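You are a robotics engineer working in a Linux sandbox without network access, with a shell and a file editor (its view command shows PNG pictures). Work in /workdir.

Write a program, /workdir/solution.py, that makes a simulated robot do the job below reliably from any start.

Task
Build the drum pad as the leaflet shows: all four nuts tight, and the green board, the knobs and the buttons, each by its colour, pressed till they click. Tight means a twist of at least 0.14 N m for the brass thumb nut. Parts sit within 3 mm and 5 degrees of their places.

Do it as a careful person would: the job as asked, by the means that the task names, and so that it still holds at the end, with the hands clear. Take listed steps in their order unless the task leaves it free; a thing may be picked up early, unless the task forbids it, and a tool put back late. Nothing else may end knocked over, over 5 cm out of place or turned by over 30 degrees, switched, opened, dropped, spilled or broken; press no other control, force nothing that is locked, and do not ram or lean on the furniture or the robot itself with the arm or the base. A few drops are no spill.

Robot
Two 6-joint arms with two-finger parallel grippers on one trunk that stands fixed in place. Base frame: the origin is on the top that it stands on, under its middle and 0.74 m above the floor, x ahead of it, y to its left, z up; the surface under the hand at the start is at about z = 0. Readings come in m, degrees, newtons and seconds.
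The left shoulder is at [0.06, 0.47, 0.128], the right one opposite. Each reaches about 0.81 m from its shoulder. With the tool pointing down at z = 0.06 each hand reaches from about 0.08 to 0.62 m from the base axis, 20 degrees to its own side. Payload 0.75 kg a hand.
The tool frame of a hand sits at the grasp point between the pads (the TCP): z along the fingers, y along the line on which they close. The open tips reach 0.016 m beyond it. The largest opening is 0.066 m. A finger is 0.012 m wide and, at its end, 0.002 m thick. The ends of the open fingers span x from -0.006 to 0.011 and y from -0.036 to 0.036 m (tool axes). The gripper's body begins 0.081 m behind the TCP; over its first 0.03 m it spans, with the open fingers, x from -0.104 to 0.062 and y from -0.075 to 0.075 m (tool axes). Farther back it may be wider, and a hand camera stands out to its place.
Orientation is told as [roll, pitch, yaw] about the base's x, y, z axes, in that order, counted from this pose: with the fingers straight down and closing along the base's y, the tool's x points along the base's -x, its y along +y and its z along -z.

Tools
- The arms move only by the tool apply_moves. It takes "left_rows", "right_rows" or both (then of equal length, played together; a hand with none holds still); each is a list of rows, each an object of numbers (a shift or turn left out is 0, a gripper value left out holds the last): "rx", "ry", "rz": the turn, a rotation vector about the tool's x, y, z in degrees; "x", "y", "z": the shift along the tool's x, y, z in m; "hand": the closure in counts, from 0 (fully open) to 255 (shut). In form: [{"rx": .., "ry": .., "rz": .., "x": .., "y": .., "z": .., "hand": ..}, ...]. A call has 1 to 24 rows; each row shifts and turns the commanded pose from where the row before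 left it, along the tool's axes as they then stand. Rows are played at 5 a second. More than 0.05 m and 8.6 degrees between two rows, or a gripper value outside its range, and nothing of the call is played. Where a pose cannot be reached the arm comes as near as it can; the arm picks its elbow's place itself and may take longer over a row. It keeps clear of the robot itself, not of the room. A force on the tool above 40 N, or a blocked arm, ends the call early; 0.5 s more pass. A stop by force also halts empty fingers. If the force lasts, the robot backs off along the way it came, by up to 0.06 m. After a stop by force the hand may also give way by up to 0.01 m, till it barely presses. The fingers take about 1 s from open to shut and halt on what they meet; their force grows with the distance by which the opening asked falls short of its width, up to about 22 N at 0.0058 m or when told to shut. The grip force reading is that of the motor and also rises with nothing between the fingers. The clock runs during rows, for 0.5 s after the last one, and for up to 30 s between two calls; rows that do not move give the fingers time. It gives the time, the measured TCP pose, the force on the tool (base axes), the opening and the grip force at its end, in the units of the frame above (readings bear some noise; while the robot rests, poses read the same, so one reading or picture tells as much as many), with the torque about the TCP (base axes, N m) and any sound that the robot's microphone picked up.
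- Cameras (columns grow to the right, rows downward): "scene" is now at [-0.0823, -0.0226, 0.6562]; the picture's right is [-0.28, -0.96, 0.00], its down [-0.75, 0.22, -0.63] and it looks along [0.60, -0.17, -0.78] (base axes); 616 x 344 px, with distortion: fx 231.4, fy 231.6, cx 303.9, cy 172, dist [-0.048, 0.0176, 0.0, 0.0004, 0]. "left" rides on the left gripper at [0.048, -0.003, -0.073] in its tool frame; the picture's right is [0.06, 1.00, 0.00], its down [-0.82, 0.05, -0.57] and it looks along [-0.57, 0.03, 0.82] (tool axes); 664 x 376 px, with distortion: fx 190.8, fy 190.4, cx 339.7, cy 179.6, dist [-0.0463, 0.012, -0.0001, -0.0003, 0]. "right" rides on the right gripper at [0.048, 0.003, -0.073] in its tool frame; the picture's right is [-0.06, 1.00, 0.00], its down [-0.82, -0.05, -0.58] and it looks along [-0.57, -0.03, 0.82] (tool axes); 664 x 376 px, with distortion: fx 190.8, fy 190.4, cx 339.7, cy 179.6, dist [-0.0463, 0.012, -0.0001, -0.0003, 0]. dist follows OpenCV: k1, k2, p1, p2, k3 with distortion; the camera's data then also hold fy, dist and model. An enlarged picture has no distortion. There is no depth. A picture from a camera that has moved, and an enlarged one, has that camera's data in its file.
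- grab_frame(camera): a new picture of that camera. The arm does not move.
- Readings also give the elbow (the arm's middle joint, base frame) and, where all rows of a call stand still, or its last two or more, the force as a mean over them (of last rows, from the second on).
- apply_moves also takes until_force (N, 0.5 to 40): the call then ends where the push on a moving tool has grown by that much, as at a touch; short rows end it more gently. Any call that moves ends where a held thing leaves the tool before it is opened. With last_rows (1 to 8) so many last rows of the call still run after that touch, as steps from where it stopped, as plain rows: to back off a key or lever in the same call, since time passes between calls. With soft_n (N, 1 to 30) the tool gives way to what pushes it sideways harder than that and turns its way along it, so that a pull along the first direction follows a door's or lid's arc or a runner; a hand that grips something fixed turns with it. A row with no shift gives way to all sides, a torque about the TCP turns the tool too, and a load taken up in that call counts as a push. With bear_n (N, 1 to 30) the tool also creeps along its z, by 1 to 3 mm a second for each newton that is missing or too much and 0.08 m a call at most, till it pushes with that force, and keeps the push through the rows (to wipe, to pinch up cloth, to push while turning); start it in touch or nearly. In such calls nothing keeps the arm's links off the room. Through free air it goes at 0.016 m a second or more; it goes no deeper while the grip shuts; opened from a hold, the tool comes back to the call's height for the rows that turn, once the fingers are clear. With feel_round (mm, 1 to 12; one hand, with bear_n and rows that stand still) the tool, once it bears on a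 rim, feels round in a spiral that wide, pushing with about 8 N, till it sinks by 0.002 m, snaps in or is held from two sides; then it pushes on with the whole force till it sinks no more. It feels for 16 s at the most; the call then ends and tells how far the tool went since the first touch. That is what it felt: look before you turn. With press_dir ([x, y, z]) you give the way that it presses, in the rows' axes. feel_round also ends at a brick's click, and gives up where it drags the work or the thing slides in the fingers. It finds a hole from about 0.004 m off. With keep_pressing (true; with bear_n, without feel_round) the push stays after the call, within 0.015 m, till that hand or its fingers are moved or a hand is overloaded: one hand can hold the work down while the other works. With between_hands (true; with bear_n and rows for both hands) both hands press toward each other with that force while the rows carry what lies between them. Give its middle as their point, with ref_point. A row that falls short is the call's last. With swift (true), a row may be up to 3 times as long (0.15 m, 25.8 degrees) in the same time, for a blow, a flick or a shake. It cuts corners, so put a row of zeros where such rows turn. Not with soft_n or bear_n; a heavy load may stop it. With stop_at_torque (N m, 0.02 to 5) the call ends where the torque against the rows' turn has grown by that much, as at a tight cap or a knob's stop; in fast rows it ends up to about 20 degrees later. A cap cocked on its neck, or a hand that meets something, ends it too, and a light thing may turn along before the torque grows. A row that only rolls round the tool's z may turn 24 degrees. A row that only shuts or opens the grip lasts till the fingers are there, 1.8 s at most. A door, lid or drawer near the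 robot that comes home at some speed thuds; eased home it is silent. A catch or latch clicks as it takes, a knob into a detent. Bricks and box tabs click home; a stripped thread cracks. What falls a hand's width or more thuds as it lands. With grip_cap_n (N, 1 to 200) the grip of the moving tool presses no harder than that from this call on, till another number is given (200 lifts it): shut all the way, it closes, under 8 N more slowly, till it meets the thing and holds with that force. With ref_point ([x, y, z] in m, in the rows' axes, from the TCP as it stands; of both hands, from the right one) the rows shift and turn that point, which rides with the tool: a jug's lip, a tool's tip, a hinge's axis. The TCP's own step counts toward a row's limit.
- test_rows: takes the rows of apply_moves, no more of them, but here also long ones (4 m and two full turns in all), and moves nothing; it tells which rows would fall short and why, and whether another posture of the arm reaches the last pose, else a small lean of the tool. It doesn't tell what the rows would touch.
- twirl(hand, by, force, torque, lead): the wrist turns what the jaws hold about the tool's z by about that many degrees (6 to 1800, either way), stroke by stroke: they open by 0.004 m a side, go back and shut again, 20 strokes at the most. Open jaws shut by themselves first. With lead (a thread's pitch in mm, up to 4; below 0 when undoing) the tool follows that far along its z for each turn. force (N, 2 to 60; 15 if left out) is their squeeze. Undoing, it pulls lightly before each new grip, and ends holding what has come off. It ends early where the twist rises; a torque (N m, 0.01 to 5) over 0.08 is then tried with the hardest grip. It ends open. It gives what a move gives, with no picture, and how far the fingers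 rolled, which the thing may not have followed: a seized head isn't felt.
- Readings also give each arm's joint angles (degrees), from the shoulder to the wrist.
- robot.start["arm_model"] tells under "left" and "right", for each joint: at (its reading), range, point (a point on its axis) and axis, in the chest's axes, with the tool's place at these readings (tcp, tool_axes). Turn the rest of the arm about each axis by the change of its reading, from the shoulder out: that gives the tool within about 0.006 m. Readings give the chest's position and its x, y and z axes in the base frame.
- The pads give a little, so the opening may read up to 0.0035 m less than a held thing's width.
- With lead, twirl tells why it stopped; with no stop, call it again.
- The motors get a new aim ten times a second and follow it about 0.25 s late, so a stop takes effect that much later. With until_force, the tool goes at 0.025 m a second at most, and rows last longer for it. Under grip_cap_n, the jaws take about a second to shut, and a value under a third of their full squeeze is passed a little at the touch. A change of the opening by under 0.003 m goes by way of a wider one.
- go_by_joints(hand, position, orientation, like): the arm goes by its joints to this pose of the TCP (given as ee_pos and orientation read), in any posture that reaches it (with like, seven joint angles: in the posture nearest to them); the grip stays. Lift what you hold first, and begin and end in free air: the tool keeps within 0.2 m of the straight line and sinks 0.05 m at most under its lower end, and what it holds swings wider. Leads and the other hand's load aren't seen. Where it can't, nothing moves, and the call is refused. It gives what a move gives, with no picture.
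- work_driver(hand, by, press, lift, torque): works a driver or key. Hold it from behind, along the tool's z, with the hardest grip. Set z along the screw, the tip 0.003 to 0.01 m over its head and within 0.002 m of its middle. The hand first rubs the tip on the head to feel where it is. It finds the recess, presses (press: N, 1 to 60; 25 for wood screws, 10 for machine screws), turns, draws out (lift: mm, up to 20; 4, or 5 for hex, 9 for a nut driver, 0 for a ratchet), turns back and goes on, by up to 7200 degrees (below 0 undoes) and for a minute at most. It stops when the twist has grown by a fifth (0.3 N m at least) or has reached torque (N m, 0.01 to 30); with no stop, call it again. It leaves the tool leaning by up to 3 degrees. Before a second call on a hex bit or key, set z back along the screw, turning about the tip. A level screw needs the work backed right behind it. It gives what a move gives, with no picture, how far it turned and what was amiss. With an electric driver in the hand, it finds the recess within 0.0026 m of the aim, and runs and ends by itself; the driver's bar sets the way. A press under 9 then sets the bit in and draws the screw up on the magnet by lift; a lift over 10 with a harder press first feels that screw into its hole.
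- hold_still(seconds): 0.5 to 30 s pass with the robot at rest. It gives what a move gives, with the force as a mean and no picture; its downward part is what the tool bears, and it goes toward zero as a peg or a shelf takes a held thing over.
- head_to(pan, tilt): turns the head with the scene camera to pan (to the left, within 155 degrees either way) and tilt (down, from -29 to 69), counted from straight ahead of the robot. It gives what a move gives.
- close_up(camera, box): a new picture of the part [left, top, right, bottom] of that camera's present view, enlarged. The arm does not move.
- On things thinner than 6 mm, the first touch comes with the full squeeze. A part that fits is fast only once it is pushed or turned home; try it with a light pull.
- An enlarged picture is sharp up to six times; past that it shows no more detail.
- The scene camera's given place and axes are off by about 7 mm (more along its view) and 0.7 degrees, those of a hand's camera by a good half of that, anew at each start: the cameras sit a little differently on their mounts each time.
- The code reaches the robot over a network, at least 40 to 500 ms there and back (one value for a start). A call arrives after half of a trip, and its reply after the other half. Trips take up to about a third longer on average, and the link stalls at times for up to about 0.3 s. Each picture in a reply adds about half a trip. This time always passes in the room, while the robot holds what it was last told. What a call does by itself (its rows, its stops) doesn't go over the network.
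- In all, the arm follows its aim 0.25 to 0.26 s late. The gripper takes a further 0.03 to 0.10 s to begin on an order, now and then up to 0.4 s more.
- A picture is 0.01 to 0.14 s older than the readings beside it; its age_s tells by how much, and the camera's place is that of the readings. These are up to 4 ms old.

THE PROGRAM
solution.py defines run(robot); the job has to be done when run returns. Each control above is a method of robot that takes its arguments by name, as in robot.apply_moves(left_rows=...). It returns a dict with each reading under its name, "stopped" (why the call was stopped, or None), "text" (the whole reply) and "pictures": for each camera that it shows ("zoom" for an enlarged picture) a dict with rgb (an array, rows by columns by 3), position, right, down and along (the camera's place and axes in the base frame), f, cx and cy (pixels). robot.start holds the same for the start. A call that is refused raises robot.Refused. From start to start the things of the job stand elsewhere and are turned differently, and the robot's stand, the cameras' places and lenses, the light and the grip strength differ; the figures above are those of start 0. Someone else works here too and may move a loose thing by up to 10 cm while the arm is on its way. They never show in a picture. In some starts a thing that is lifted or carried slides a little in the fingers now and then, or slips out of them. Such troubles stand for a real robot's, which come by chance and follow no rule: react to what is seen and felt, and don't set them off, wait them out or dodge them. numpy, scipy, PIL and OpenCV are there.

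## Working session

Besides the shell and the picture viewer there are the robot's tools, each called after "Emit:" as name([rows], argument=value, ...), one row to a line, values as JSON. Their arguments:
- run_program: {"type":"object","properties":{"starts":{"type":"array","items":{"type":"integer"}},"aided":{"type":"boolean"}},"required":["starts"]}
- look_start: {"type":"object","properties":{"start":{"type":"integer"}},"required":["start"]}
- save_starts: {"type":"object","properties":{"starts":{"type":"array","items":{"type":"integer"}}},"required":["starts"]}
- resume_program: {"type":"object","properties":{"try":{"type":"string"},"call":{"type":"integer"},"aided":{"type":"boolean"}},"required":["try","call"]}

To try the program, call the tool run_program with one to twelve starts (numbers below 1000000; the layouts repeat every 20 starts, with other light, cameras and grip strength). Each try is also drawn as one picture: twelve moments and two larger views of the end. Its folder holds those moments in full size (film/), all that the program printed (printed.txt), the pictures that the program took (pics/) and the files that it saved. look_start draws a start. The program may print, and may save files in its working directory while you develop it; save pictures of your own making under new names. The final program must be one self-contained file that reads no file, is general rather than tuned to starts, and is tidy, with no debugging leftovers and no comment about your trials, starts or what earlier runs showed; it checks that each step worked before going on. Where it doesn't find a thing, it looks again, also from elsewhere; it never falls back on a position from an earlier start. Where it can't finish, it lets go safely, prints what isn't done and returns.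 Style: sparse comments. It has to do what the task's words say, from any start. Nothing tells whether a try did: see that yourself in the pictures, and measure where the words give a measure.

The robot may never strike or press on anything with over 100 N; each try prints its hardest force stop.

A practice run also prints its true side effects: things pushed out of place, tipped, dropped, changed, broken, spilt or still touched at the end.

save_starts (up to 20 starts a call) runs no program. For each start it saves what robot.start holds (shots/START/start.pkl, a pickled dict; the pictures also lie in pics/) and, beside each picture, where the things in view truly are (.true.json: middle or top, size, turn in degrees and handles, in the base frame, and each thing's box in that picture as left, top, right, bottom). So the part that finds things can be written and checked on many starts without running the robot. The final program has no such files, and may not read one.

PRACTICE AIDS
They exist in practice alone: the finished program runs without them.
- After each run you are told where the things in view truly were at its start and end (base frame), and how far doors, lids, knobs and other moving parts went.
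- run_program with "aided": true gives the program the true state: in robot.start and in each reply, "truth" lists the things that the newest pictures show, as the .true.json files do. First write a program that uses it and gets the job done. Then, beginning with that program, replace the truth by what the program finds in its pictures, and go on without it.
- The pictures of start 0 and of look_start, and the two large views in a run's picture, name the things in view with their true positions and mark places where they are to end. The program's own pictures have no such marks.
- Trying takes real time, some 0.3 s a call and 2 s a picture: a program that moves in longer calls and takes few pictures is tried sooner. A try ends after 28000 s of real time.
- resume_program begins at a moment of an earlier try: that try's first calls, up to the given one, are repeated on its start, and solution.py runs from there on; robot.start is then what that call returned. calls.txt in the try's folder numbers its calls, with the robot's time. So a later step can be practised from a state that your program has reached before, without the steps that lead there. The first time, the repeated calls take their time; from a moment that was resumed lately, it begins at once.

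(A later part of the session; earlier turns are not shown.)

View /workdir/tmp/a.png

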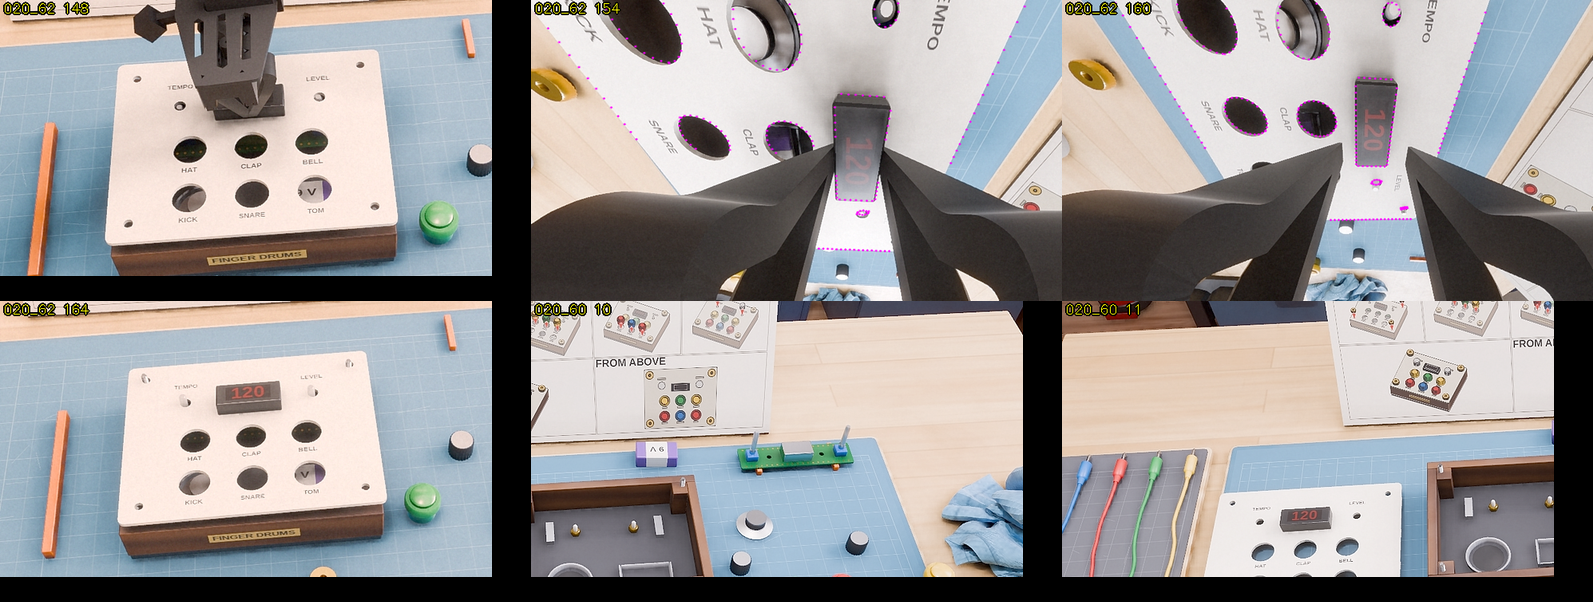

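```bash
cd /workdir && wc -l src/*.py && cat build.py && cat src/g_arm.py
```

```text
  207 src/a_geom.py
  211 src/b_edges.py
   57 src/c_kin.py
   61 src/d_kit.py
  148 src/e_parts.py
  103 src/f_bench.py
  383 src/g_arm.py
   79 src/h_head.py
  181 src/i_find.py
  163 src/j_plan.py
  103 src/j_wrench.py
  352 src/k_job.py
 2048 total
"""python3 build.py [final | experiment.py]"""
import glob,sys,re
src=''.join(open(f).read() for f in sorted(glob.glob('/workdir/src/*.py')))
mode=sys.argv[1] if len(sys.argv)>1 else ''
if mode=='final':
    src=''.join(l for l in src.splitlines(True) if not l.rstrip().endswith('#dbg'))
else:
    src+='\n'+open('/workdir/dbg.py').read()+'\n'+(open(mode).read() if mode else '')
    src+='\n_run=run\ndef run(robot):\n    t0=_tm.time()\n    try:_run(Spy(robot))\n    finally:print("sim %.0f real %.0f cpu %.0f calls %d"%(_D.t,_tm.time()-t0,_tm.process_time(),_D.n))\n'
compile(src,'solution.py','exec');open('/workdir/solution.py','w').write(src);print(len(src.splitlines()),'lines')


# ---------------------------------------------------------------- an arm

STIFFNESS = np.array([43.0, 265.0, 227.0, 78.0, 37.0, 10.4])
SAG = np.array([[0, 0, 0], [2.83, 1.83, 0.97], [0, 2.1, 0.15], [0, 0, 5.0], [0, 0, 2.0], [0, 0, 0]]) * DEG
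WIDEST = 0.066
FINGER_BOX = [230, 110, 450, 235]
ERROR_SPREAD = np.r_[np.array([3, 1, 1, 3, 3, 3]) * DEG,
                     np.array([10, 10, 4]) * MM, np.full(3, DEG), np.full(3, 1.5 * MM), np.full(3, 0.3 * DEG)]


def closure(width):
    return float(np.clip(255 * (1 - width / WIDEST), 0, 255))


class Arm:
    """One arm. q is its joint angles as read, command the pose that the rows have led to.

    error holds the offsets of the joints, of the arm's foot and of the hand, as learnt from pictures.
    """

    def __init__(self, robot, side, bench):
        self.robot, self.side, self.bench = robot, side, bench
        self.link = Linkage(robot.start, side)
        self.lens = Picture(robot.start["pictures"][side])
        self.told_mount = inv(self.link.first_pose) @ self.lens.told
        self.mount = self.told_mount
        self.error, self.doubt, self.sightings = np.zeros(18), np.diag(ERROR_SPREAD ** 2), []
        self.way, self.bias = np.zeros(6), np.zeros(6)
        self.held, self.parked, self.calibrated = None, False, False
        self.random = np.random.default_rng(0)
        self.read(robot.start)
        self.lose_track()

    def read(self, reply):
        R = Rotation.from_euler("xyz", reply[self.side + "_orientation"], degrees=True).as_matrix() @ DOWN
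        self.q = self.link.angles(frame(R, reply[self.side + "_ee_pos"]))
        self.width = reply[self.side + "_gripper_width"]
        self.force = np.array(reply[self.side + "_force"])
        self.twist = -float(R[:, 2] @ reply[self.side + "_ft_torque"])

    def call(self, control, **arguments):
        reply = self.bench.listen(getattr(self.robot, control)(**arguments))
        self.read(reply)
        return reply

    # Where the hand truly is.

    def foot(self):
        shoulder = frame(None, self.link.shoulder)
        return nudged(self.bench.base @ shoulder, self.error[6:12]) @ inv(shoulder)

    def true(self, q):
        return self.foot() @ self.link.pose(q + self.error[:6]) @ nudged(np.eye(4), self.error[12:])

    def solve(self, T):
        return self.link.angles(inv(self.foot()) @ T @ inv(nudged(np.eye(4), self.error[12:]))) - self.error[:6]

    def leeway(self, q):
        """How far the joints are from their limits."""
        return float(np.minimum(q - self.link.LOW, self.link.HIGH - q).min())

    @property
    def pose(self):
        return self.true(self.q)

    @property
    def shoulder(self):
        return apply(self.foot(), self.link.shoulder)

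    def bearing(self, point):
        d = point - self.shoulder
        return np.arctan2(d[1], d[0])

    def jacobian(self, q, point=(0, 0, 0)):
        return np.kron(np.eye(2), self.foot()[:3, :3]) @ self.link.jacobian(q + self.error[:6], point)

    def error_slopes(self, q):
        T = self.true(q)
        of_foot = np.eye(6)
        of_foot[:3, 3:] = np.cross(np.eye(3), T[:3, 3] - self.shoulder).T
        return np.hstack([self.jacobian(q), of_foot, np.kron(np.eye(2), T[:3, :3])])

    def pose_doubt(self):
        J = self.error_slopes(self.q)
        return J @ self.doubt @ J.T

    def learn(self, found):
        """Refits the error to all sightings, trusting those most that were made in a like posture."""
        self.sightings = (self.sightings + [(self.q, found)])[-50:]
        for _ in range(3 if len(self.sightings) < 8 else 2):
            H = np.diag(ERROR_SPREAD ** -2.0)
            b = -H @ self.error
            for q, seen in self.sightings:
                apart = min(1.0, 0.25 + norm(q - self.q) / (25 * DEG))
                W = seen.info @ np.linalg.inv(np.eye(6) + np.linalg.inv(spread(0.7 * apart, 0.15 * apart)) @ seen.info)
                J, r = self.error_slopes(q), offset(seen.pose, self.true(q))
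                W = W if seen is found else W / (1 + r @ W @ r / 30)
                H, b = H + J.T @ W @ J, b + J.T @ W @ r
            self.doubt = np.linalg.inv(H)
            self.error = self.error + self.doubt @ b

    # Pictures.

    def picture(self, box=None):
        if box is None:
            pic = Picture(self.bench.listen(self.robot.grab_frame(camera=self.side))["pictures"][self.side])
        else:
            pic = Picture(self.bench.listen(self.robot.close_up(camera=self.side, box=box))["pictures"]["zoom"])
        self.q = self.link.angles(pic.told @ inv(self.told_mount))
        pic.cam, pic.height_doubt = self.pose @ self.mount, 0.4 * MM + 2 * np.sqrt(self.pose_doubt()[2, 2])
        mask = np.zeros((pic.h, pic.w), np.uint8)
        outline = np.array([(9.9, -0.6, 16), (16.5, 12.6, -14), (26, 150, -25), (-100, 150, -100),
                            (-40, 9, -95), (-12.1, 2.3, -14), (-2.3, -0.6, 16)]) * MM + EY * self.width / 2
        for s in (1, -1):
            cv2.fillPoly(mask, [np.int32(pic.project(apply(inv(self.mount), outline * [1, s, 1])).round())], 1)
        pic.hidden = mask > 0
        note_picture(pic, self)  #dbg
        return pic

    def zoom(self, point, radius):
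        return self.picture(self.lens.box_round(apply(inv(self.pose @ self.mount), point), radius))

    def find_fingers(self):
        """Measures how the camera sits on the hand."""
        self.call("hold_still", seconds=0.5)
        told = self.link.pose(self.q)
        pic = self.picture(FINGER_BOX)
        self.told_mount, pic.hidden = inv(told) @ pic.told, None
        shape, prior = finger_shape(self.width), spread(3.5, 0.25)
        found = max((fit([(pic, np.eye(4))], shape, self.told_mount, prior, [30, 24, 16, 10, 6, 4, 2, 2], True,
                         shifted(self.told_mount, np.array([x, y, 0]) * MM)) for x in (-4, 1, 6) for y in (-4, 0, 4)),
                    key=lambda f: f.count)
        say("fingers", self.side, found.share, offset(found.pose, self.told_mount) / U6)  #dbg
        if found.share > 0.6:
            self.mount = found.pose
        return found.share > 0.6

    def look(self):
        """A whole picture, from which the arm also takes its bearings."""
        pic = self.picture()
        self.carry_along()
        T, shape = self.pose, self.bench.sight()
        doubt = self.pose_doubt() + np.linalg.inv(spread(1.0, 0.25))
        blur = pic.f[0] * np.sqrt(np.diag(doubt)[:3].max() / 0.15 ** 2 + np.diag(doubt)[3:].max())
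        guesses, reaches = [T], [4, 3, 2, 1.5]
        if blur > 3:
            guesses += [nudged(T, d) for d in self.random.multivariate_normal(np.zeros(6), 1.5 * doubt, int(min(30 * blur ** 2, 5000)))]
            guesses = [guesses[i] for i in likely_views(pic, shape, [G @ self.mount for G in guesses], 7 if blur > 6 else 2)]
            reaches = [10, 7, 5, 3, 2, 1.5]
        found = max((fit([(pic, self.mount)], shape, T, np.linalg.inv(4 * doubt), reaches, True, G) for G in guesses),
                    key=lambda f: f.count)
        pic.sure = found.share > 0.45 and found.count > (90 if blur > 6 else 25)
        say("look", self.side, blur, found.share, found.count, offset(found.pose, T) / U6, pic.sure)  #dbg
        if pic.sure:
            self.learn(found)
            pic.cam = self.pose @ self.mount
            self.carry_along()
        note_picture(pic, self, found)  #dbg
        return pic

    def carry_along(self):
        if self.held:
            self.held.pose = self.pose @ self.held.in_hand

    # Moving. Each joint rests anywhere within a band of friction round its command.

    def slack(self, q):
        """The middle and the half width of the band by which the command leads each joint."""
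        T, axes, origins = self.link.chain(q)
        ends = np.array([origins[1], origins[2], origins[3], T[:3, 3]])
        levers = np.cross(axes[:, None], np.diff(ends, axis=0))[..., 2]
        middle = (levers * SAG).sum(1)
        return middle, np.array([0.22, 0.16, 0.43, 0.08, 0.12, 0.16]) * DEG + np.abs(middle) * [0, 0.49, 0, 0, 0, 0]

    def lose_track(self):
        """After a move that the robot steered itself, the command is only roughly known."""
        self.command, self.tracked = self.link.pose(self.q + self.slack(self.q)[0]), False
        self.bias = np.zeros(6)

    def play(self, commands, width=None, rest=1, **options):
        """Leads the command through the given poses. Returns the last reply."""
        rows = []
        for T in commands:
            d, begin = offset(T, self.command), self.command
            rolls = norm(d[:3]) + norm(np.cross(d[3:], T[:3, 2])) < 1e-9
            pieces = int(max(norm(d[:3]) / 0.0495, norm(d[3:]) / ((23.9 if rolls else 8.5) * DEG))) + 1
            for k in range(1, pieces + 1):
                goal = nudged(begin, d * k / pieces)
                step, self.command = inv(self.command) @ goal, goal
                numbers = np.r_[step[:3, 3], rotvec(step[:3, :3]) / DEG].round(6)
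                rows.append(dict(zip(("x", "y", "z", "rx", "ry", "rz"), numbers.tolist())))
        rows += [{"x": 0.0} for _ in range(rest)]
        if width is not None:
            rows[0]["hand"] = closure(width)
        for k in range(0, len(rows), 24):
            reply = self.call("apply_moves", **{self.side + "_rows": rows[k:k + 24]}, **options)
            if reply["stopped"] or "out of reach" in reply["text"]:
                say("STOPPED", reply["stopped"], extra(reply))  #dbg
                self.lose_track()
                break
        note_move(self, reply)  #dbg
        self.carry_along()
        return reply

    def follow(self, path, width=None, rest=1):
        """Takes the joints along a path, with the command ahead of them by what friction takes."""
        commands, last = [], self.q
        for q in path:
            self.way = np.where(np.abs(q - last) > 0.03 * DEG, np.sign(q - last), self.way)
            middle, half = self.slack(q)
            commands.append(self.link.pose(q + middle + half * self.way))
            last = q
        if self.play(commands, width, rest)["stopped"]:
            raise Trouble("the %s arm met something" % self.side)
        self.bias = last - self.q
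        note_follow(self, last)  #dbg

    def slide(self, *poses, pace=0.012, width=None, rest=1):
        """Moves the hand in straight lines."""
        path = []
        for begin, T in zip((self.pose, *poses), poses):
            d = offset(T, begin)
            n = int(max(norm(d[:3]) / pace, norm(d[3:]) / (6 * DEG))) + 1
            path += [self.solve(nudged(begin, d * t)) for t in np.r_[0.1, 1:n + 1][bool(path):] / n]
        self.follow([q for q in path if self.leeway(q) > -3 * DEG] or [self.q], width, rest)

    def creep(self, goal, point=(0, 0, 0), pace=0.003, free=True):
        """Takes a point of the tool to a goal close by. Rows that only shift are followed most exactly."""
        middle, half = self.slack(self.q)
        J, q, command, commands = self.jacobian(self.q, point), self.q, self.command, []
        begin = apply(self.pose, point)
        n = int(norm(goal - begin) / pace) + 1
        for k in range(1, n + 1):
            told = self.link.angles(command)
            per_shift = np.linalg.inv(self.link.jacobian(told))[:, :3]
            lead, wanted = told - middle - self.bias - q, begin + (goal - begin) * k / n - apply(self.true(q), point)
            best = np.zeros(3)
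            for size in np.array([10, 5, 2, 0.7, 0.2]) * MM:
                shifts = np.vstack([best, best + self.random.normal(0, size, (400, 3))])
                leads = lead + shifts @ per_shift.T
                miss = (leads - np.clip(leads, -half, half)) @ J[:3].T - wanted
                best = shifts[np.argmin(miss ** 2 @ [1, 1, 0.5] + 0.015 * MM * np.linalg.norm(shifts, axis=1))]
            if self.leeway(self.link.angles(shifted(command, best))) < -4 * DEG:
                break
            command = shifted(command, best)
            aim = self.link.angles(command) - middle - self.bias
            q = np.clip(q, aim - half, aim + half)
            commands.append(command)
        if self.play(commands, rest=2)["stopped"]:
            raise Trouble("the %s arm met something" % self.side)
        if free:
            self.bias = self.bias + q - self.q
        say("  creep", (goal - begin) / MM, "miss", (apply(self.pose, point) - goal) / MM)  #dbg
        return apply(self.pose, point) - goal

    def settle(self, goal, point=(0, 0, 0), within=0.5 * MM, tries=4):
        for _ in range(tries):
            if norm((apply(self.pose, point) - goal) * [1, 1, 0.4]) < within:
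                break
            self.creep(goal, point)

    def outline(self, width):
        points, berth = hand_points(width)
        if self.held:
            load = apply(self.held.in_hand, self.held.kind.corners)
            points, berth = np.vstack([points, load]), np.r_[berth, np.zeros(len(load))]
        return points, berth

    def clearance(self, poses, width, blocks):
        points, berth = self.outline(width)
        poses = np.array(poses)
        X = points @ poses[:, :3, :3].transpose(0, 2, 1) + poses[:, None, :3, 3]
        return (distance(blocks, X) - berth).min(1)

    def route(self, q, width):
        """A path to q that arches over, or draws back from, what is in the way."""
        blocks = self.bench.obstacles(self.held)
        t = np.linspace(0, 1, 41)[:, None]
        straight, arch = self.q + (q - self.q) * (1 - np.cos(np.pi * t)) / 2, np.minimum(1.5 * np.sin(np.pi * t), 1)
        choices = []
        for up, back in ((0, 0), (3, 0), (6, 0), (10, 0), (6, 12), (16, 0), (12, 25), (24, 0), (24, 25)):
            path = straight + arch * np.array([0, -up - 0.6 * back, back, 0, up - 0.4 * back, 0]) * DEG
            path = np.clip(path, np.minimum(self.link.LOW, straight), np.maximum(self.link.HIGH, straight))
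            poses = np.array([self.true(p) for p in path])
            room = self.clearance(poses, width, blocks)
            from_ends = [room[k] - MM + 0.3 * np.linalg.norm(poses[:, :2, 3] - poses[k, :2, 3], axis=1) for k in (0, -1)]
            lack = (np.minimum(np.minimum(*from_ends), 0.022) - room).max()
            choices.append((lack, path, poses))
            if lack <= 0:
                break
        lack, path, poses = min(choices, key=lambda c: c[0])
        if lack > 0.015:
            raise Trouble("the %s arm has no clear way" % self.side)
        steps = [offset(B, A) for A, B in zip(poses, poses[1:])]
        gone = np.cumsum([0] + [max(norm(d[:3]) / 0.042, norm(d[3:]) / (7.8 * DEG), 1e-6) for d in steps])
        pace = np.r_[0.35, 0.7, np.ones(max(0, int(np.ceil(gone[-1] - 1.85)))), 0.6, 0.2]
        marks = np.cumsum(pace) / pace.sum() * gone[-1]
        return np.stack([np.interp(marks, gone, column) for column in path.T], 1)

    def regain_track(self):
        T = self.link.pose(np.maximum(self.q + self.slack(self.q)[0], self.link.LOW))
        angles = Rotation.from_matrix(T[:3, :3] @ DOWN).as_euler("xyz", degrees=True)
        try:
            self.call("go_by_joints", hand=self.side, position=T[:3, 3].tolist(), orientation=angles.tolist())
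            self.command, self.tracked = T, True
        except self.robot.Refused as refusal:
            say("REFUSED", refusal)  #dbg
            self.lose_track()

    def travel(self, T, width=None):
        """Moves the hand through free air."""
        self.parked = False
        if not self.tracked:
            self.regain_track()
        self.follow(self.route(self.solve(T), max(self.width, width or 0)), width)

    def over(self, point, lean=0.0, turn=0.0):
        """The tool pose at a point that leans outward and is turned from the arm's bearing by so much."""
        return frame(turn_z(self.bearing(point) + turn) @ turn_y(np.pi - lean), point)

    def view(self, point, height=0.06, lean=15):
        """Brings the hand over a point, leaning outward at least so much."""
        poses = [self.over(point + EZ * height, a * DEG) for a in range(lean, 50, 5)]
        poses = [T for T in poses if self.leeway(self.solve(T)) > 8 * DEG]
        if poses:
            self.travel(poses[0], WIDEST)
        return bool(poses)

    def calibrate(self):
        inward = -np.sign(self.link.shoulder[1])
        for x, y in ((-0.12, -0.15), (-0.2, -0.22), (0, -0.2)):
            self.travel(self.over(np.array([x, y * inward, 0.17])), WIDEST)
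            if self.find_fingers():
                break
        for x, y, z, lean, turn in ((-30, -30, 150, 14, 0), (-50, -100, 120, 0, 50), (0, 0, 120, 30, 0), (-20, -110, 120, 0, -50),
                                    (-60, -80, 190, 10, 0), (-90, -40, 150, 5, 20), (-30, -90, 140, 10, -20)):
            if len(self.sightings) < 4:
                self.travel(self.over(np.array([x, y * inward, z]) * MM, lean * DEG, turn * inward * DEG))
                self.look()
        if len(self.sightings) < 2:
            raise Trouble("the %s hand's camera doesn't find the case" % self.side)
        self.calibrated = True

    def park(self):
        if not self.parked:
            self.travel(self.over(apply(self.foot(), self.link.shoulder + [0.26, 0.07 * np.sign(self.link.shoulder[1]), 0.11])))
            self.parked = True

    def set_opening(self, width):
        self.play([], width)

    def let_go(self, spare=0.01):
        self.set_opening(min(self.width + spare, WIDEST))
        if self.held:
            self.held.in_hand = self.held = None

    def rise(self, height, width=None):
        """Lifts the hand, leaning it outward as far as the arm's length demands."""
        if not self.tracked:
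            self.regain_track()
        T = shifted(self.pose, EZ * height)
        across = heading(self.bearing(T[:3, 3]) - np.pi / 2)
        poses = [nudged(T, np.r_[0, 0, 0, across * lean * DEG]) for lean in (0, 1, 2, 4, 7)]
        self.slide(next((P for P in poses if self.solve(P)[2] > self.link.LOW[2]), poses[-1]), width=width)

    def roll(self, angle, **options):
        n = int(abs(angle) / (23.8 * DEG)) + 1
        return self.play([self.command @ frame(turn_z(angle * k / n)) for k in range(1, n + 1)], rest=0, **options)

    def press(self, point, most, depth):
        """Bears down, by the shoulder alone and ever harder, until something is heard. Returns the force."""
        middle, half = self.slack(self.q)
        lever, heard, top = -self.jacobian(self.q, point)[2], len(self.bench.sounds), apply(self.pose, point)[2]
        lead = middle + self.bias + half * [0, 1, 0, 0, 0, 0]
        aim, force = self.q + lead, 0.0
        while force < most and len(self.bench.sounds) == heard and self.tracked and apply(self.pose, point)[2] > top - depth:
            aim[1] += (0.0012 if force < 7 else 0.003) / lever[1]
            force = max(0, (aim - lead - self.q)[1] * STIFFNESS[1] / lever[1])
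            self.play([self.link.pose(aim + force * lever / STIFFNESS * [0, 0, 1, 1, 1, 0])])
            say("  press", force, apply(self.pose, point) / MM, self.force)  #dbg
        return force
```

```bash
cd /workdir && cat src/k_job.py | head -420
```

```text
# ---------------------------------------------------------------- the job

class Seat:
    """Where a part belongs, in mm. It meets its guides at entry above there, and is lowered to drop.

    snap is the greatest force with which it may be pressed home.
    """

    def __init__(self, kind, label, x, y, z, entry, drop, snap=0, in_lid=False):
        self.kind, self.label, self.place, self.snap, self.in_lid = kind, label, place(x, y, z), snap, in_lid
        self.entry, self.drop = entry * MM, drop * MM

    def pose(self, bench):
        return (shifted(bench.lid, -EZ * bench.lid[2, 3]) if self.in_lid else bench.case) @ self.place


def side_name(y):
    return "left" if y > 0 else "right" if y < 0 else "middle"


BUTTON_KINDS = [YELLOW_BUTTON, GREEN_BUTTON, YELLOW_BUTTON, RED_BUTTON, BLUE_BUTTON, RED_BUTTON]
SEATS = [Seat(BOARD, "green board", 36, 0, 27.4, 8, 2, snap=20),
         Seat(SPEAKER, "loudspeaker", -29.85, 40, 20.6, 6, -1),
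         Seat(BATTERY, "battery", -29.85, -37.9, 20.6, 7, -1),
         Seat(PLATE, "top plate", 0, 0, CASE_TOP, 13, -1),
         *(Seat(NUT, "%s %s nut" % ("back" if x > 0 else "front", side_name(y)), x, y, 62.3, 4.2, -1.5) for x, y in STUDS[::-1]),
         *(Seat(kind, "%s %s" % (side_name(y), kind.name), x, y, 41.5, 16, 3, snap=20, in_lid=True)
           for kind, (x, y) in zip(BUTTON_KINDS, BUTTON_HOLES)),
         *(Seat(KNOB, side_name(y) + " knob", x, y, 60, 11, 3, snap=8) for x, y in SHAFTS)]
PECKS = [np.zeros(3)] * 2 + [heading(a * DEG) * r * MM for r, a in ((1.2, 0), (1.2, 180), (1.2, 90), (1.2, 270), (2.2, 45), (2.2, 225))]


class Job:
    """filled tells which part is in which seat; clicked holds the seats whose parts were heard to snap in."""

    def __init__(self, robot):
        self.bench = Bench([Linkage(robot.start, side).shoulder for side in ("left", "right")])
        self.arms = [Arm(robot, side, self.bench) for side in ("left", "right")]
        self.head = Head(robot, self.bench)
        self.filled, self.clicked, self.done, self.blanks = {}, set(), [], []

    def use(self, arm):
        for other in self.arms:
            if other is not arm:
                other.park()
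        return arm

    def nearest_arm(self, point):
        return min(self.arms, key=lambda arm: norm(arm.shoulder - point))

    # Finding the parts.

    def prepare(self):
        if self.head.whole is None:
            self.use(None)
            self.head.find_kit()
            self.take_stock()
        for arm in self.arms:
            if not arm.calibrated:
                self.use(arm).calibrate()

    def record(self, pics, kinds, centre, radius, least=LIKELY, patience=5):
        """Records the loose parts in some pictures, but no doubtful one where a close look found nothing."""
        seen = search(pics, kinds, centre * [1, 1, 0] + 0.02 * EZ, radius, self.bench, patience)
        seen = [part for part in seen if part.merit > (CERTAIN if any(map(part.overlaps, self.blanks)) else least)]
        say("note", *["%s %.2f %s %d," % (p.kind.name, p.merit, (p.middle / MM).round(), p.tilt / DEG) for p in seen if not any(p.kind is o.kind and p.overlaps(o) for o in self.bench.parts)])  #dbg
        self.bench.take_in(seen)

    def wanted(self):
        return [kind for kind in KINDS if any(seat.kind is kind and seat not in self.filled for seat in SEATS)]

    def take_stock(self):
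        self.use(None)
        self.head.find_case()
        pics, centre = self.head.tiles(), apply(self.bench.base, (0.31, -0.03, 0.02))
        self.bench.clutter = TopView(pics, centre, 0.55).clutter(self.bench)
        self.record(pics, self.wanted(), centre, 0.52)

    def choose(self, seat):
        """A loose part for a seat. If none is known, the head and then the hands look for one."""
        kind, bench = seat.kind, self.bench
        if not bench.loose(kind):
            self.take_stock()
        for x, y in ((0.11, -0.08), (0, -0.03), (0.1, -0.3), (-0.08, -0.36), (-0.22, -0.14), (0.11, 0.1), (-0.03, 0.3), (-0.22, 0.14)):
            spot = np.array([x, y, 0.02])
            arm = self.nearest_arm(spot)
            if not bench.loose(kind) and self.use(arm).view(spot, 0.1, -15):
                self.record([arm.look()], [kind], spot, 0.22)
        if not bench.loose(kind):
            raise Trouble("no %s was found" % kind.name)
        shoulder = self.nearest_arm(seat.place[:3, 3]).shoulder
        return min(bench.loose(kind), key=lambda part: norm(part.middle - shoulder) + part.failures)

    def examine(self, arm, part):
        """Takes a close look at a part and at what lies round it. Tells whether it is there."""
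        bench, kind = self.bench, part.kind
        whole = arm.look()
        pic = arm.zoom(part.middle, kind.radius + 0.018)
        seen = locate(pic, kind, part.middle, 0.016, bench, part)
        there = seen.merit > (0.48 if kind.folds else LIKELY)
        if there:
            part.pose, part.examined = rested(pic, seen, bench), True
            self.record([whole], [k for k in self.wanted() if k is not PLATE], part.middle, 0.075, CERTAIN, 0)
        else:
            bench.parts.remove(part)
            self.blanks.append(part)
            self.record([whole], [kind], part.middle, 0.16, 0.48)
        say("examine", kind.name, seen.merit, part.middle / MM, part.tilt / DEG, versus(part, pic), whole.sure)  #dbg
        return there

    # Picking up and setting down.

    def approach(self, part, seat):
        """Brings a hand over a part. Returns the grip, or None if the part has gone."""
        grip = best_grip(self.arms, part, seat) if part.examined or part.tilt < 15 * DEG else None
        for attempt in range(4):
            if grip:
                arm = self.use(grip.arm)
                arm.travel(raised(grip.pose, HOVER), min(grip.width + 0.03, WIDEST))
            else:
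                arm = self.use(self.nearest_arm(part.middle))
                if attempt or not arm.view(part.middle):
                    break
            if not self.examine(arm, part):
                return None
            grip = best_grip(self.arms, part, seat)
            if grip and grip.arm is arm:
                d = offset(raised(grip.pose, HOVER), arm.pose)
                if norm(d[:3]) < 0.025 and norm(d[3:]) < 12 * DEG:
                    return grip
        raise Trouble("the %s can't be reached" % part.kind.name)

    def grasp(self, grip, part):
        arm, T = grip.arm, grip.pose
        arm.slide(raised(T, 0.03), raised(T, 0.002), width=grip.opening, rest=2)
        arm.settle(T[:3, 3], within=0.8 * MM, tries=2)
        arm.set_opening(0)
        say("closed", arm.width / MM, offset(arm.pose, T) / U6)  #dbg
        if abs(arm.width + MM - grip.width) > 0.003:
            raise Trouble("the fingers missed the %s" % part.kind.name)
        meant, got = inv(T) @ part.pose, inv(arm.pose) @ part.pose
        part.in_hand, arm.held = nudged(meant, offset(got, meant) * [1, 0, 1, 0, 1, 0]), part
        arm.slide(raised(arm.pose, 0.04))
        self.check_hold(arm)

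    def check_hold(self, arm):
        """Measures how the part sits in the fingers."""
        part, kind, axes = arm.held, arm.held.kind, arm.pose[:3, :3]
        if arm.width < 0.008:
            raise Trouble("the %s slipped out" % kind.name)
        pic = arm.zoom(part.middle, kind.radius + 0.008)
        poses = [kind.at(rot(axes[:, 1] * a * DEG) @ part.pose[:3, :3], part.middle) for a in (0, -12, 12)]
        firm = near_pose(pic, kind, poses[:1], spread((2, 0.7, 2), 2 if kind.folds else 0.7, axes), slack=0.008)
        swung = near_pose(pic, kind, poses, spread((2, 0.7, 2), (1.5, 8, 1.5), axes), slack=0.008)
        seen = swung if swung.merit > firm.merit + 0.05 else firm
        say("hold", firm.merit, swung.merit, offset(inv(arm.pose) @ seen.pose, part.in_hand) / U6, apply(inv(arm.pose) @ seen.pose, kind.grips[0][2]) / MM, arm.width / MM, versus(seen, pic))  #dbg
        if seen.merit < 0.3:
            raise Trouble("the %s sits badly in the fingers" % kind.name)
        part.pose, part.in_hand = seen.pose, inv(arm.pose) @ seen.pose

    def set_down(self, arm, taker):
        part = arm.held
        T = way_down(arm, part, taker)
        arm.travel(raised(T, 0.035))
        arm.look()
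        pose = T @ part.in_hand
        T = shifted(T, EZ * (MAT_TOP * MM - apply(pose, part.kind.corners)[:, 2].min()))
        arm.slide(raised(T, 0.003), pace=0.008, rest=2)
        arm.creep(apply(arm.pose, PAD) * [1, 1, 0] + EZ * (apply(T, PAD)[2] - 0.5 * MM), PAD, free=False)
        lean = -np.arcsin(T[2, 0])
        R = rot(T[:3, 1] * (lean - falls_to(part.kind, part.in_hand, lean))) @ part.pose[:3, :3]
        arm.let_go(0.014)
        part.pose = part.kind.at(R, part.middle)
        arm.slide(raised(arm.pose, HOVER))

    def fetch(self, seat):
        """Returns an arm that holds a part for the seat, and the tool's pose there."""
        part = None
        for _ in range(10):
            if part not in self.bench.loose():
                part = self.choose(seat)
            part.failures += 1
            grip = self.approach(part, seat)
            if grip:
                self.grasp(grip, part)
                cost, T = way_in(grip.arm, part, part.in_hand, grip.width, seat)
                say("way in", cost, T is not None and grip.arm.solve(T) / DEG)  #dbg
                if cost < DETOUR + 2:
                    return grip.arm, T
                self.set_down(grip.arm, self.nearest_arm(seat.place[:3, 3]))
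        raise Trouble("the %s couldn't be taken the right way up" % seat.kind.name)

    # Fitting a part.

    def aim(self, arm, seat, target):
        """Holds the part just over its guides. Returns the target as this arm reckons it."""
        part, over = arm.held, EZ * (seat.entry + 0.0045)
        arm.look()
        self.check_hold(arm)
        arm.slide(shifted(target, over) @ inv(part.in_hand), pace=0.006, rest=2)
        if seat.kind is PLATE:
            target = part.pose @ inv(self.head.find_plate(part.pose, arm.pose)) @ target
            for _ in range(4):
                yaw = offset(target, part.pose)[5]
                if abs(yaw) > 0.1 * DEG:
                    arm.play([nudged(arm.command, np.r_[0, 0, 0, EZ * (yaw + np.sign(yaw) * 0.08 * DEG)])], rest=2)
        if part.tilt > 5 * DEG:
            raise Trouble("the %s can't be held level" % seat.kind.name)
        return target[:3, 3]

    def insert(self, arm, T, seat):
        """Lowers the held part into its seat. Where it meets a rim, it is lifted and aimed anew."""
        part = arm.held
        target, hover = T @ part.in_hand, EZ * (seat.entry + 0.016)
        if seat.kind is NUT and part.middle[0] < -0.08 and target[0, 3] > 0:
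            arm.travel(shifted(T, hover + [-0.15, 0.02 * np.sign(target[1, 3]), 0]))  # round the open holes
        arm.travel(shifted(T, hover))
        for k, peck in enumerate(PECKS):
            goal, foot = self.aim(arm, seat, target) + peck, part.in_hand[:3, 3]
            arm.settle(goal + EZ * (seat.entry + 1.5 * MM), foot, 0.4 * MM)
            say("aimed", offset(part.pose, target) / U6, versus(part, arm.zoom(part.middle, part.kind.radius + 0.01)))  #dbg
            heights = np.linspace(seat.entry + MM, seat.drop, 2 + int((seat.entry - seat.drop) / 0.0055))[1:]
            for height in heights:
                arm.creep(goal + EZ * height, foot, free=False)
                say("  at", (part.pose[:3, 3] - goal) / MM, height / MM, arm.force)  #dbg
                if part.pose[2, 3] - goal[2] > height + 0.004:
                    break
            if part.pose[2, 3] - goal[2] < (max(seat.drop, 0) + seat.entry) / 2 + 0.5 * MM:
                break
            arm.slide(shifted(arm.pose, EZ * 0.014), pace=0.006)
        else:
            raise Trouble("the %s doesn't go in" % seat.label)
        arm.let_go()
        arm.rise(0.035)
        self.check_seat(arm, part, seat, target)

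    def check_seat(self, arm, part, seat, target):
        bench, kind = self.bench, seat.kind
        pic = arm.zoom(part.middle, kind.radius + 0.012)
        seen = near_pose(pic, kind, [target], spread(3, 4), bench.walls + bench.part_blocks([part]) if kind is not PLATE else [])
        d = offset(seen.pose, target)
        say("seated", seen.merit, d / U6, versus(seen, pic))  #dbg
        self.hear(seat)
        if seat not in self.clicked and (seen.merit < 0.3 or norm(d[:2]) > 0.0035 or d[2] > max(0.6 * seat.entry, 0.0035)
                                         or seen.tilt > (10 if seat.snap or kind is NUT else 4.5) * DEG):
            part.examined = False
            raise Trouble("the %s isn't in its place" % seat.label)
        self.filled[seat], part.placed, part.pose = part, True, target
        if kind is PLATE:
            bench.parts.remove(part)
            bench.lid = target
            bench.arrange()
            self.use(None)
            bench.lid = self.head.find_plate(target)
            bench.arrange()

    def hear(self, seat):
        """Books the sounds so far. What pops under a shaft or a knob is the board."""
        for sound in self.bench.sounds:
            if "snap" in sound and seat.snap:
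                self.clicked.add(seat)
            elif "pop" in sound:
                self.clicked.discard(seat if seat.in_lid else SEATS[0])
        self.bench.sounds.clear()

    def press_home(self, seat):
        """Presses on the part's top with the shut fingertips till it clicks."""
        part = self.filled[seat]
        top = seat.pose(self.bench)[:3, 3] + EZ * (0.0142 if seat.kind is BOARD else 2 * seat.kind.middle[2])
        options = []
        for arm in self.arms:
            for lean in range(0, 25, 3):
                tip = np.array([3.5 + min(lean, 5), 0, 16]) * MM
                T = arm.over(top, lean * DEG) @ frame(None, -tip)
                options.append((strain(arm, T, 0.03) + (lean / (8 if seat.kind is KNOB else 16)) ** 2 + arm.parked, (arm, T, tip)))
        _, choice = cheapest(options, lambda choice: crowding(choice[1], 0, self.bench, part))
        if choice is None:
            raise Trouble("the %s can't be reached" % seat.label)
        arm, T, tip = choice
        self.use(arm).travel(shifted(T, EZ * 0.028), 0)
        arm.look()
        arm.slide(shifted(T, EZ * 0.007), pace=0.008, rest=2)
        arm.settle(top + EZ * 0.004, tip, MM)
        arm.press(tip, seat.snap, 0.013)
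        arm.rise(0.03)
        self.hear(seat)
        if seat not in self.clicked:
            raise Trouble("the %s didn't click" % seat.label)

    def screw(self, seat):
        arm = self.use(self.nearest_arm(seat.place[:3, 3]))
        Wrench(arm, self.filled[seat], seat.pose(self.bench)[:3, 3]).tighten()

    def fill(self, seat):
        self.prepare()
        if seat not in self.filled:
            self.insert(*self.fetch(seat), seat)
        checkpoint(self, "placed " + seat.label)  #dbg
        if seat.snap and seat not in self.clicked:
            self.press_home(seat)
        if seat.kind is NUT:
            self.screw(seat)

    def recover(self):
        """Empties the hands, takes them away and looks at the whole bench."""
        for arm in self.arms:
            if arm.held and arm.width < 0.008:
                self.bench.parts.remove(arm.held)
                arm.held = None
            if arm.held:
                arm.rise(0.025)
                self.set_down(arm, arm)
            elif not arm.parked:
                arm.let_go()
                arm.rise(0.04)
        if self.head.whole is not None:
            self.take_stock()

    def build(self):
        for seat in SEATS:
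            for attempt in range(7):
                if seat not in self.done:
                    checkpoint(self, "%s %d" % (seat.label, attempt))  #dbg
                    try:
                        if attempt:
                            self.recover()
                        self.fill(seat)
                        self.done.append(seat)
                    except Trouble as trouble:
                        say("TROUBLE", trouble)  #dbg
                        print("%s: %s" % (seat.label, trouble))
                    self.hear(seat)
            if seat not in self.done:
                self.recover()
                break
        self.use(None)

    def left_to_do(self):
        return [seat.label for seat in SEATS if seat not in self.done or seat.snap and seat not in self.clicked]


def run(robot):
    job = Job(robot)
    job = resumed(job, robot)  #dbg
    try:
        job.build()
    except (Trouble, robot.Refused) as trouble:
        print("Stopped:", trouble)
    left = job.left_to_do()
    print("Not done: " + ", ".join(left) if left else "The drum pad is built.")
```

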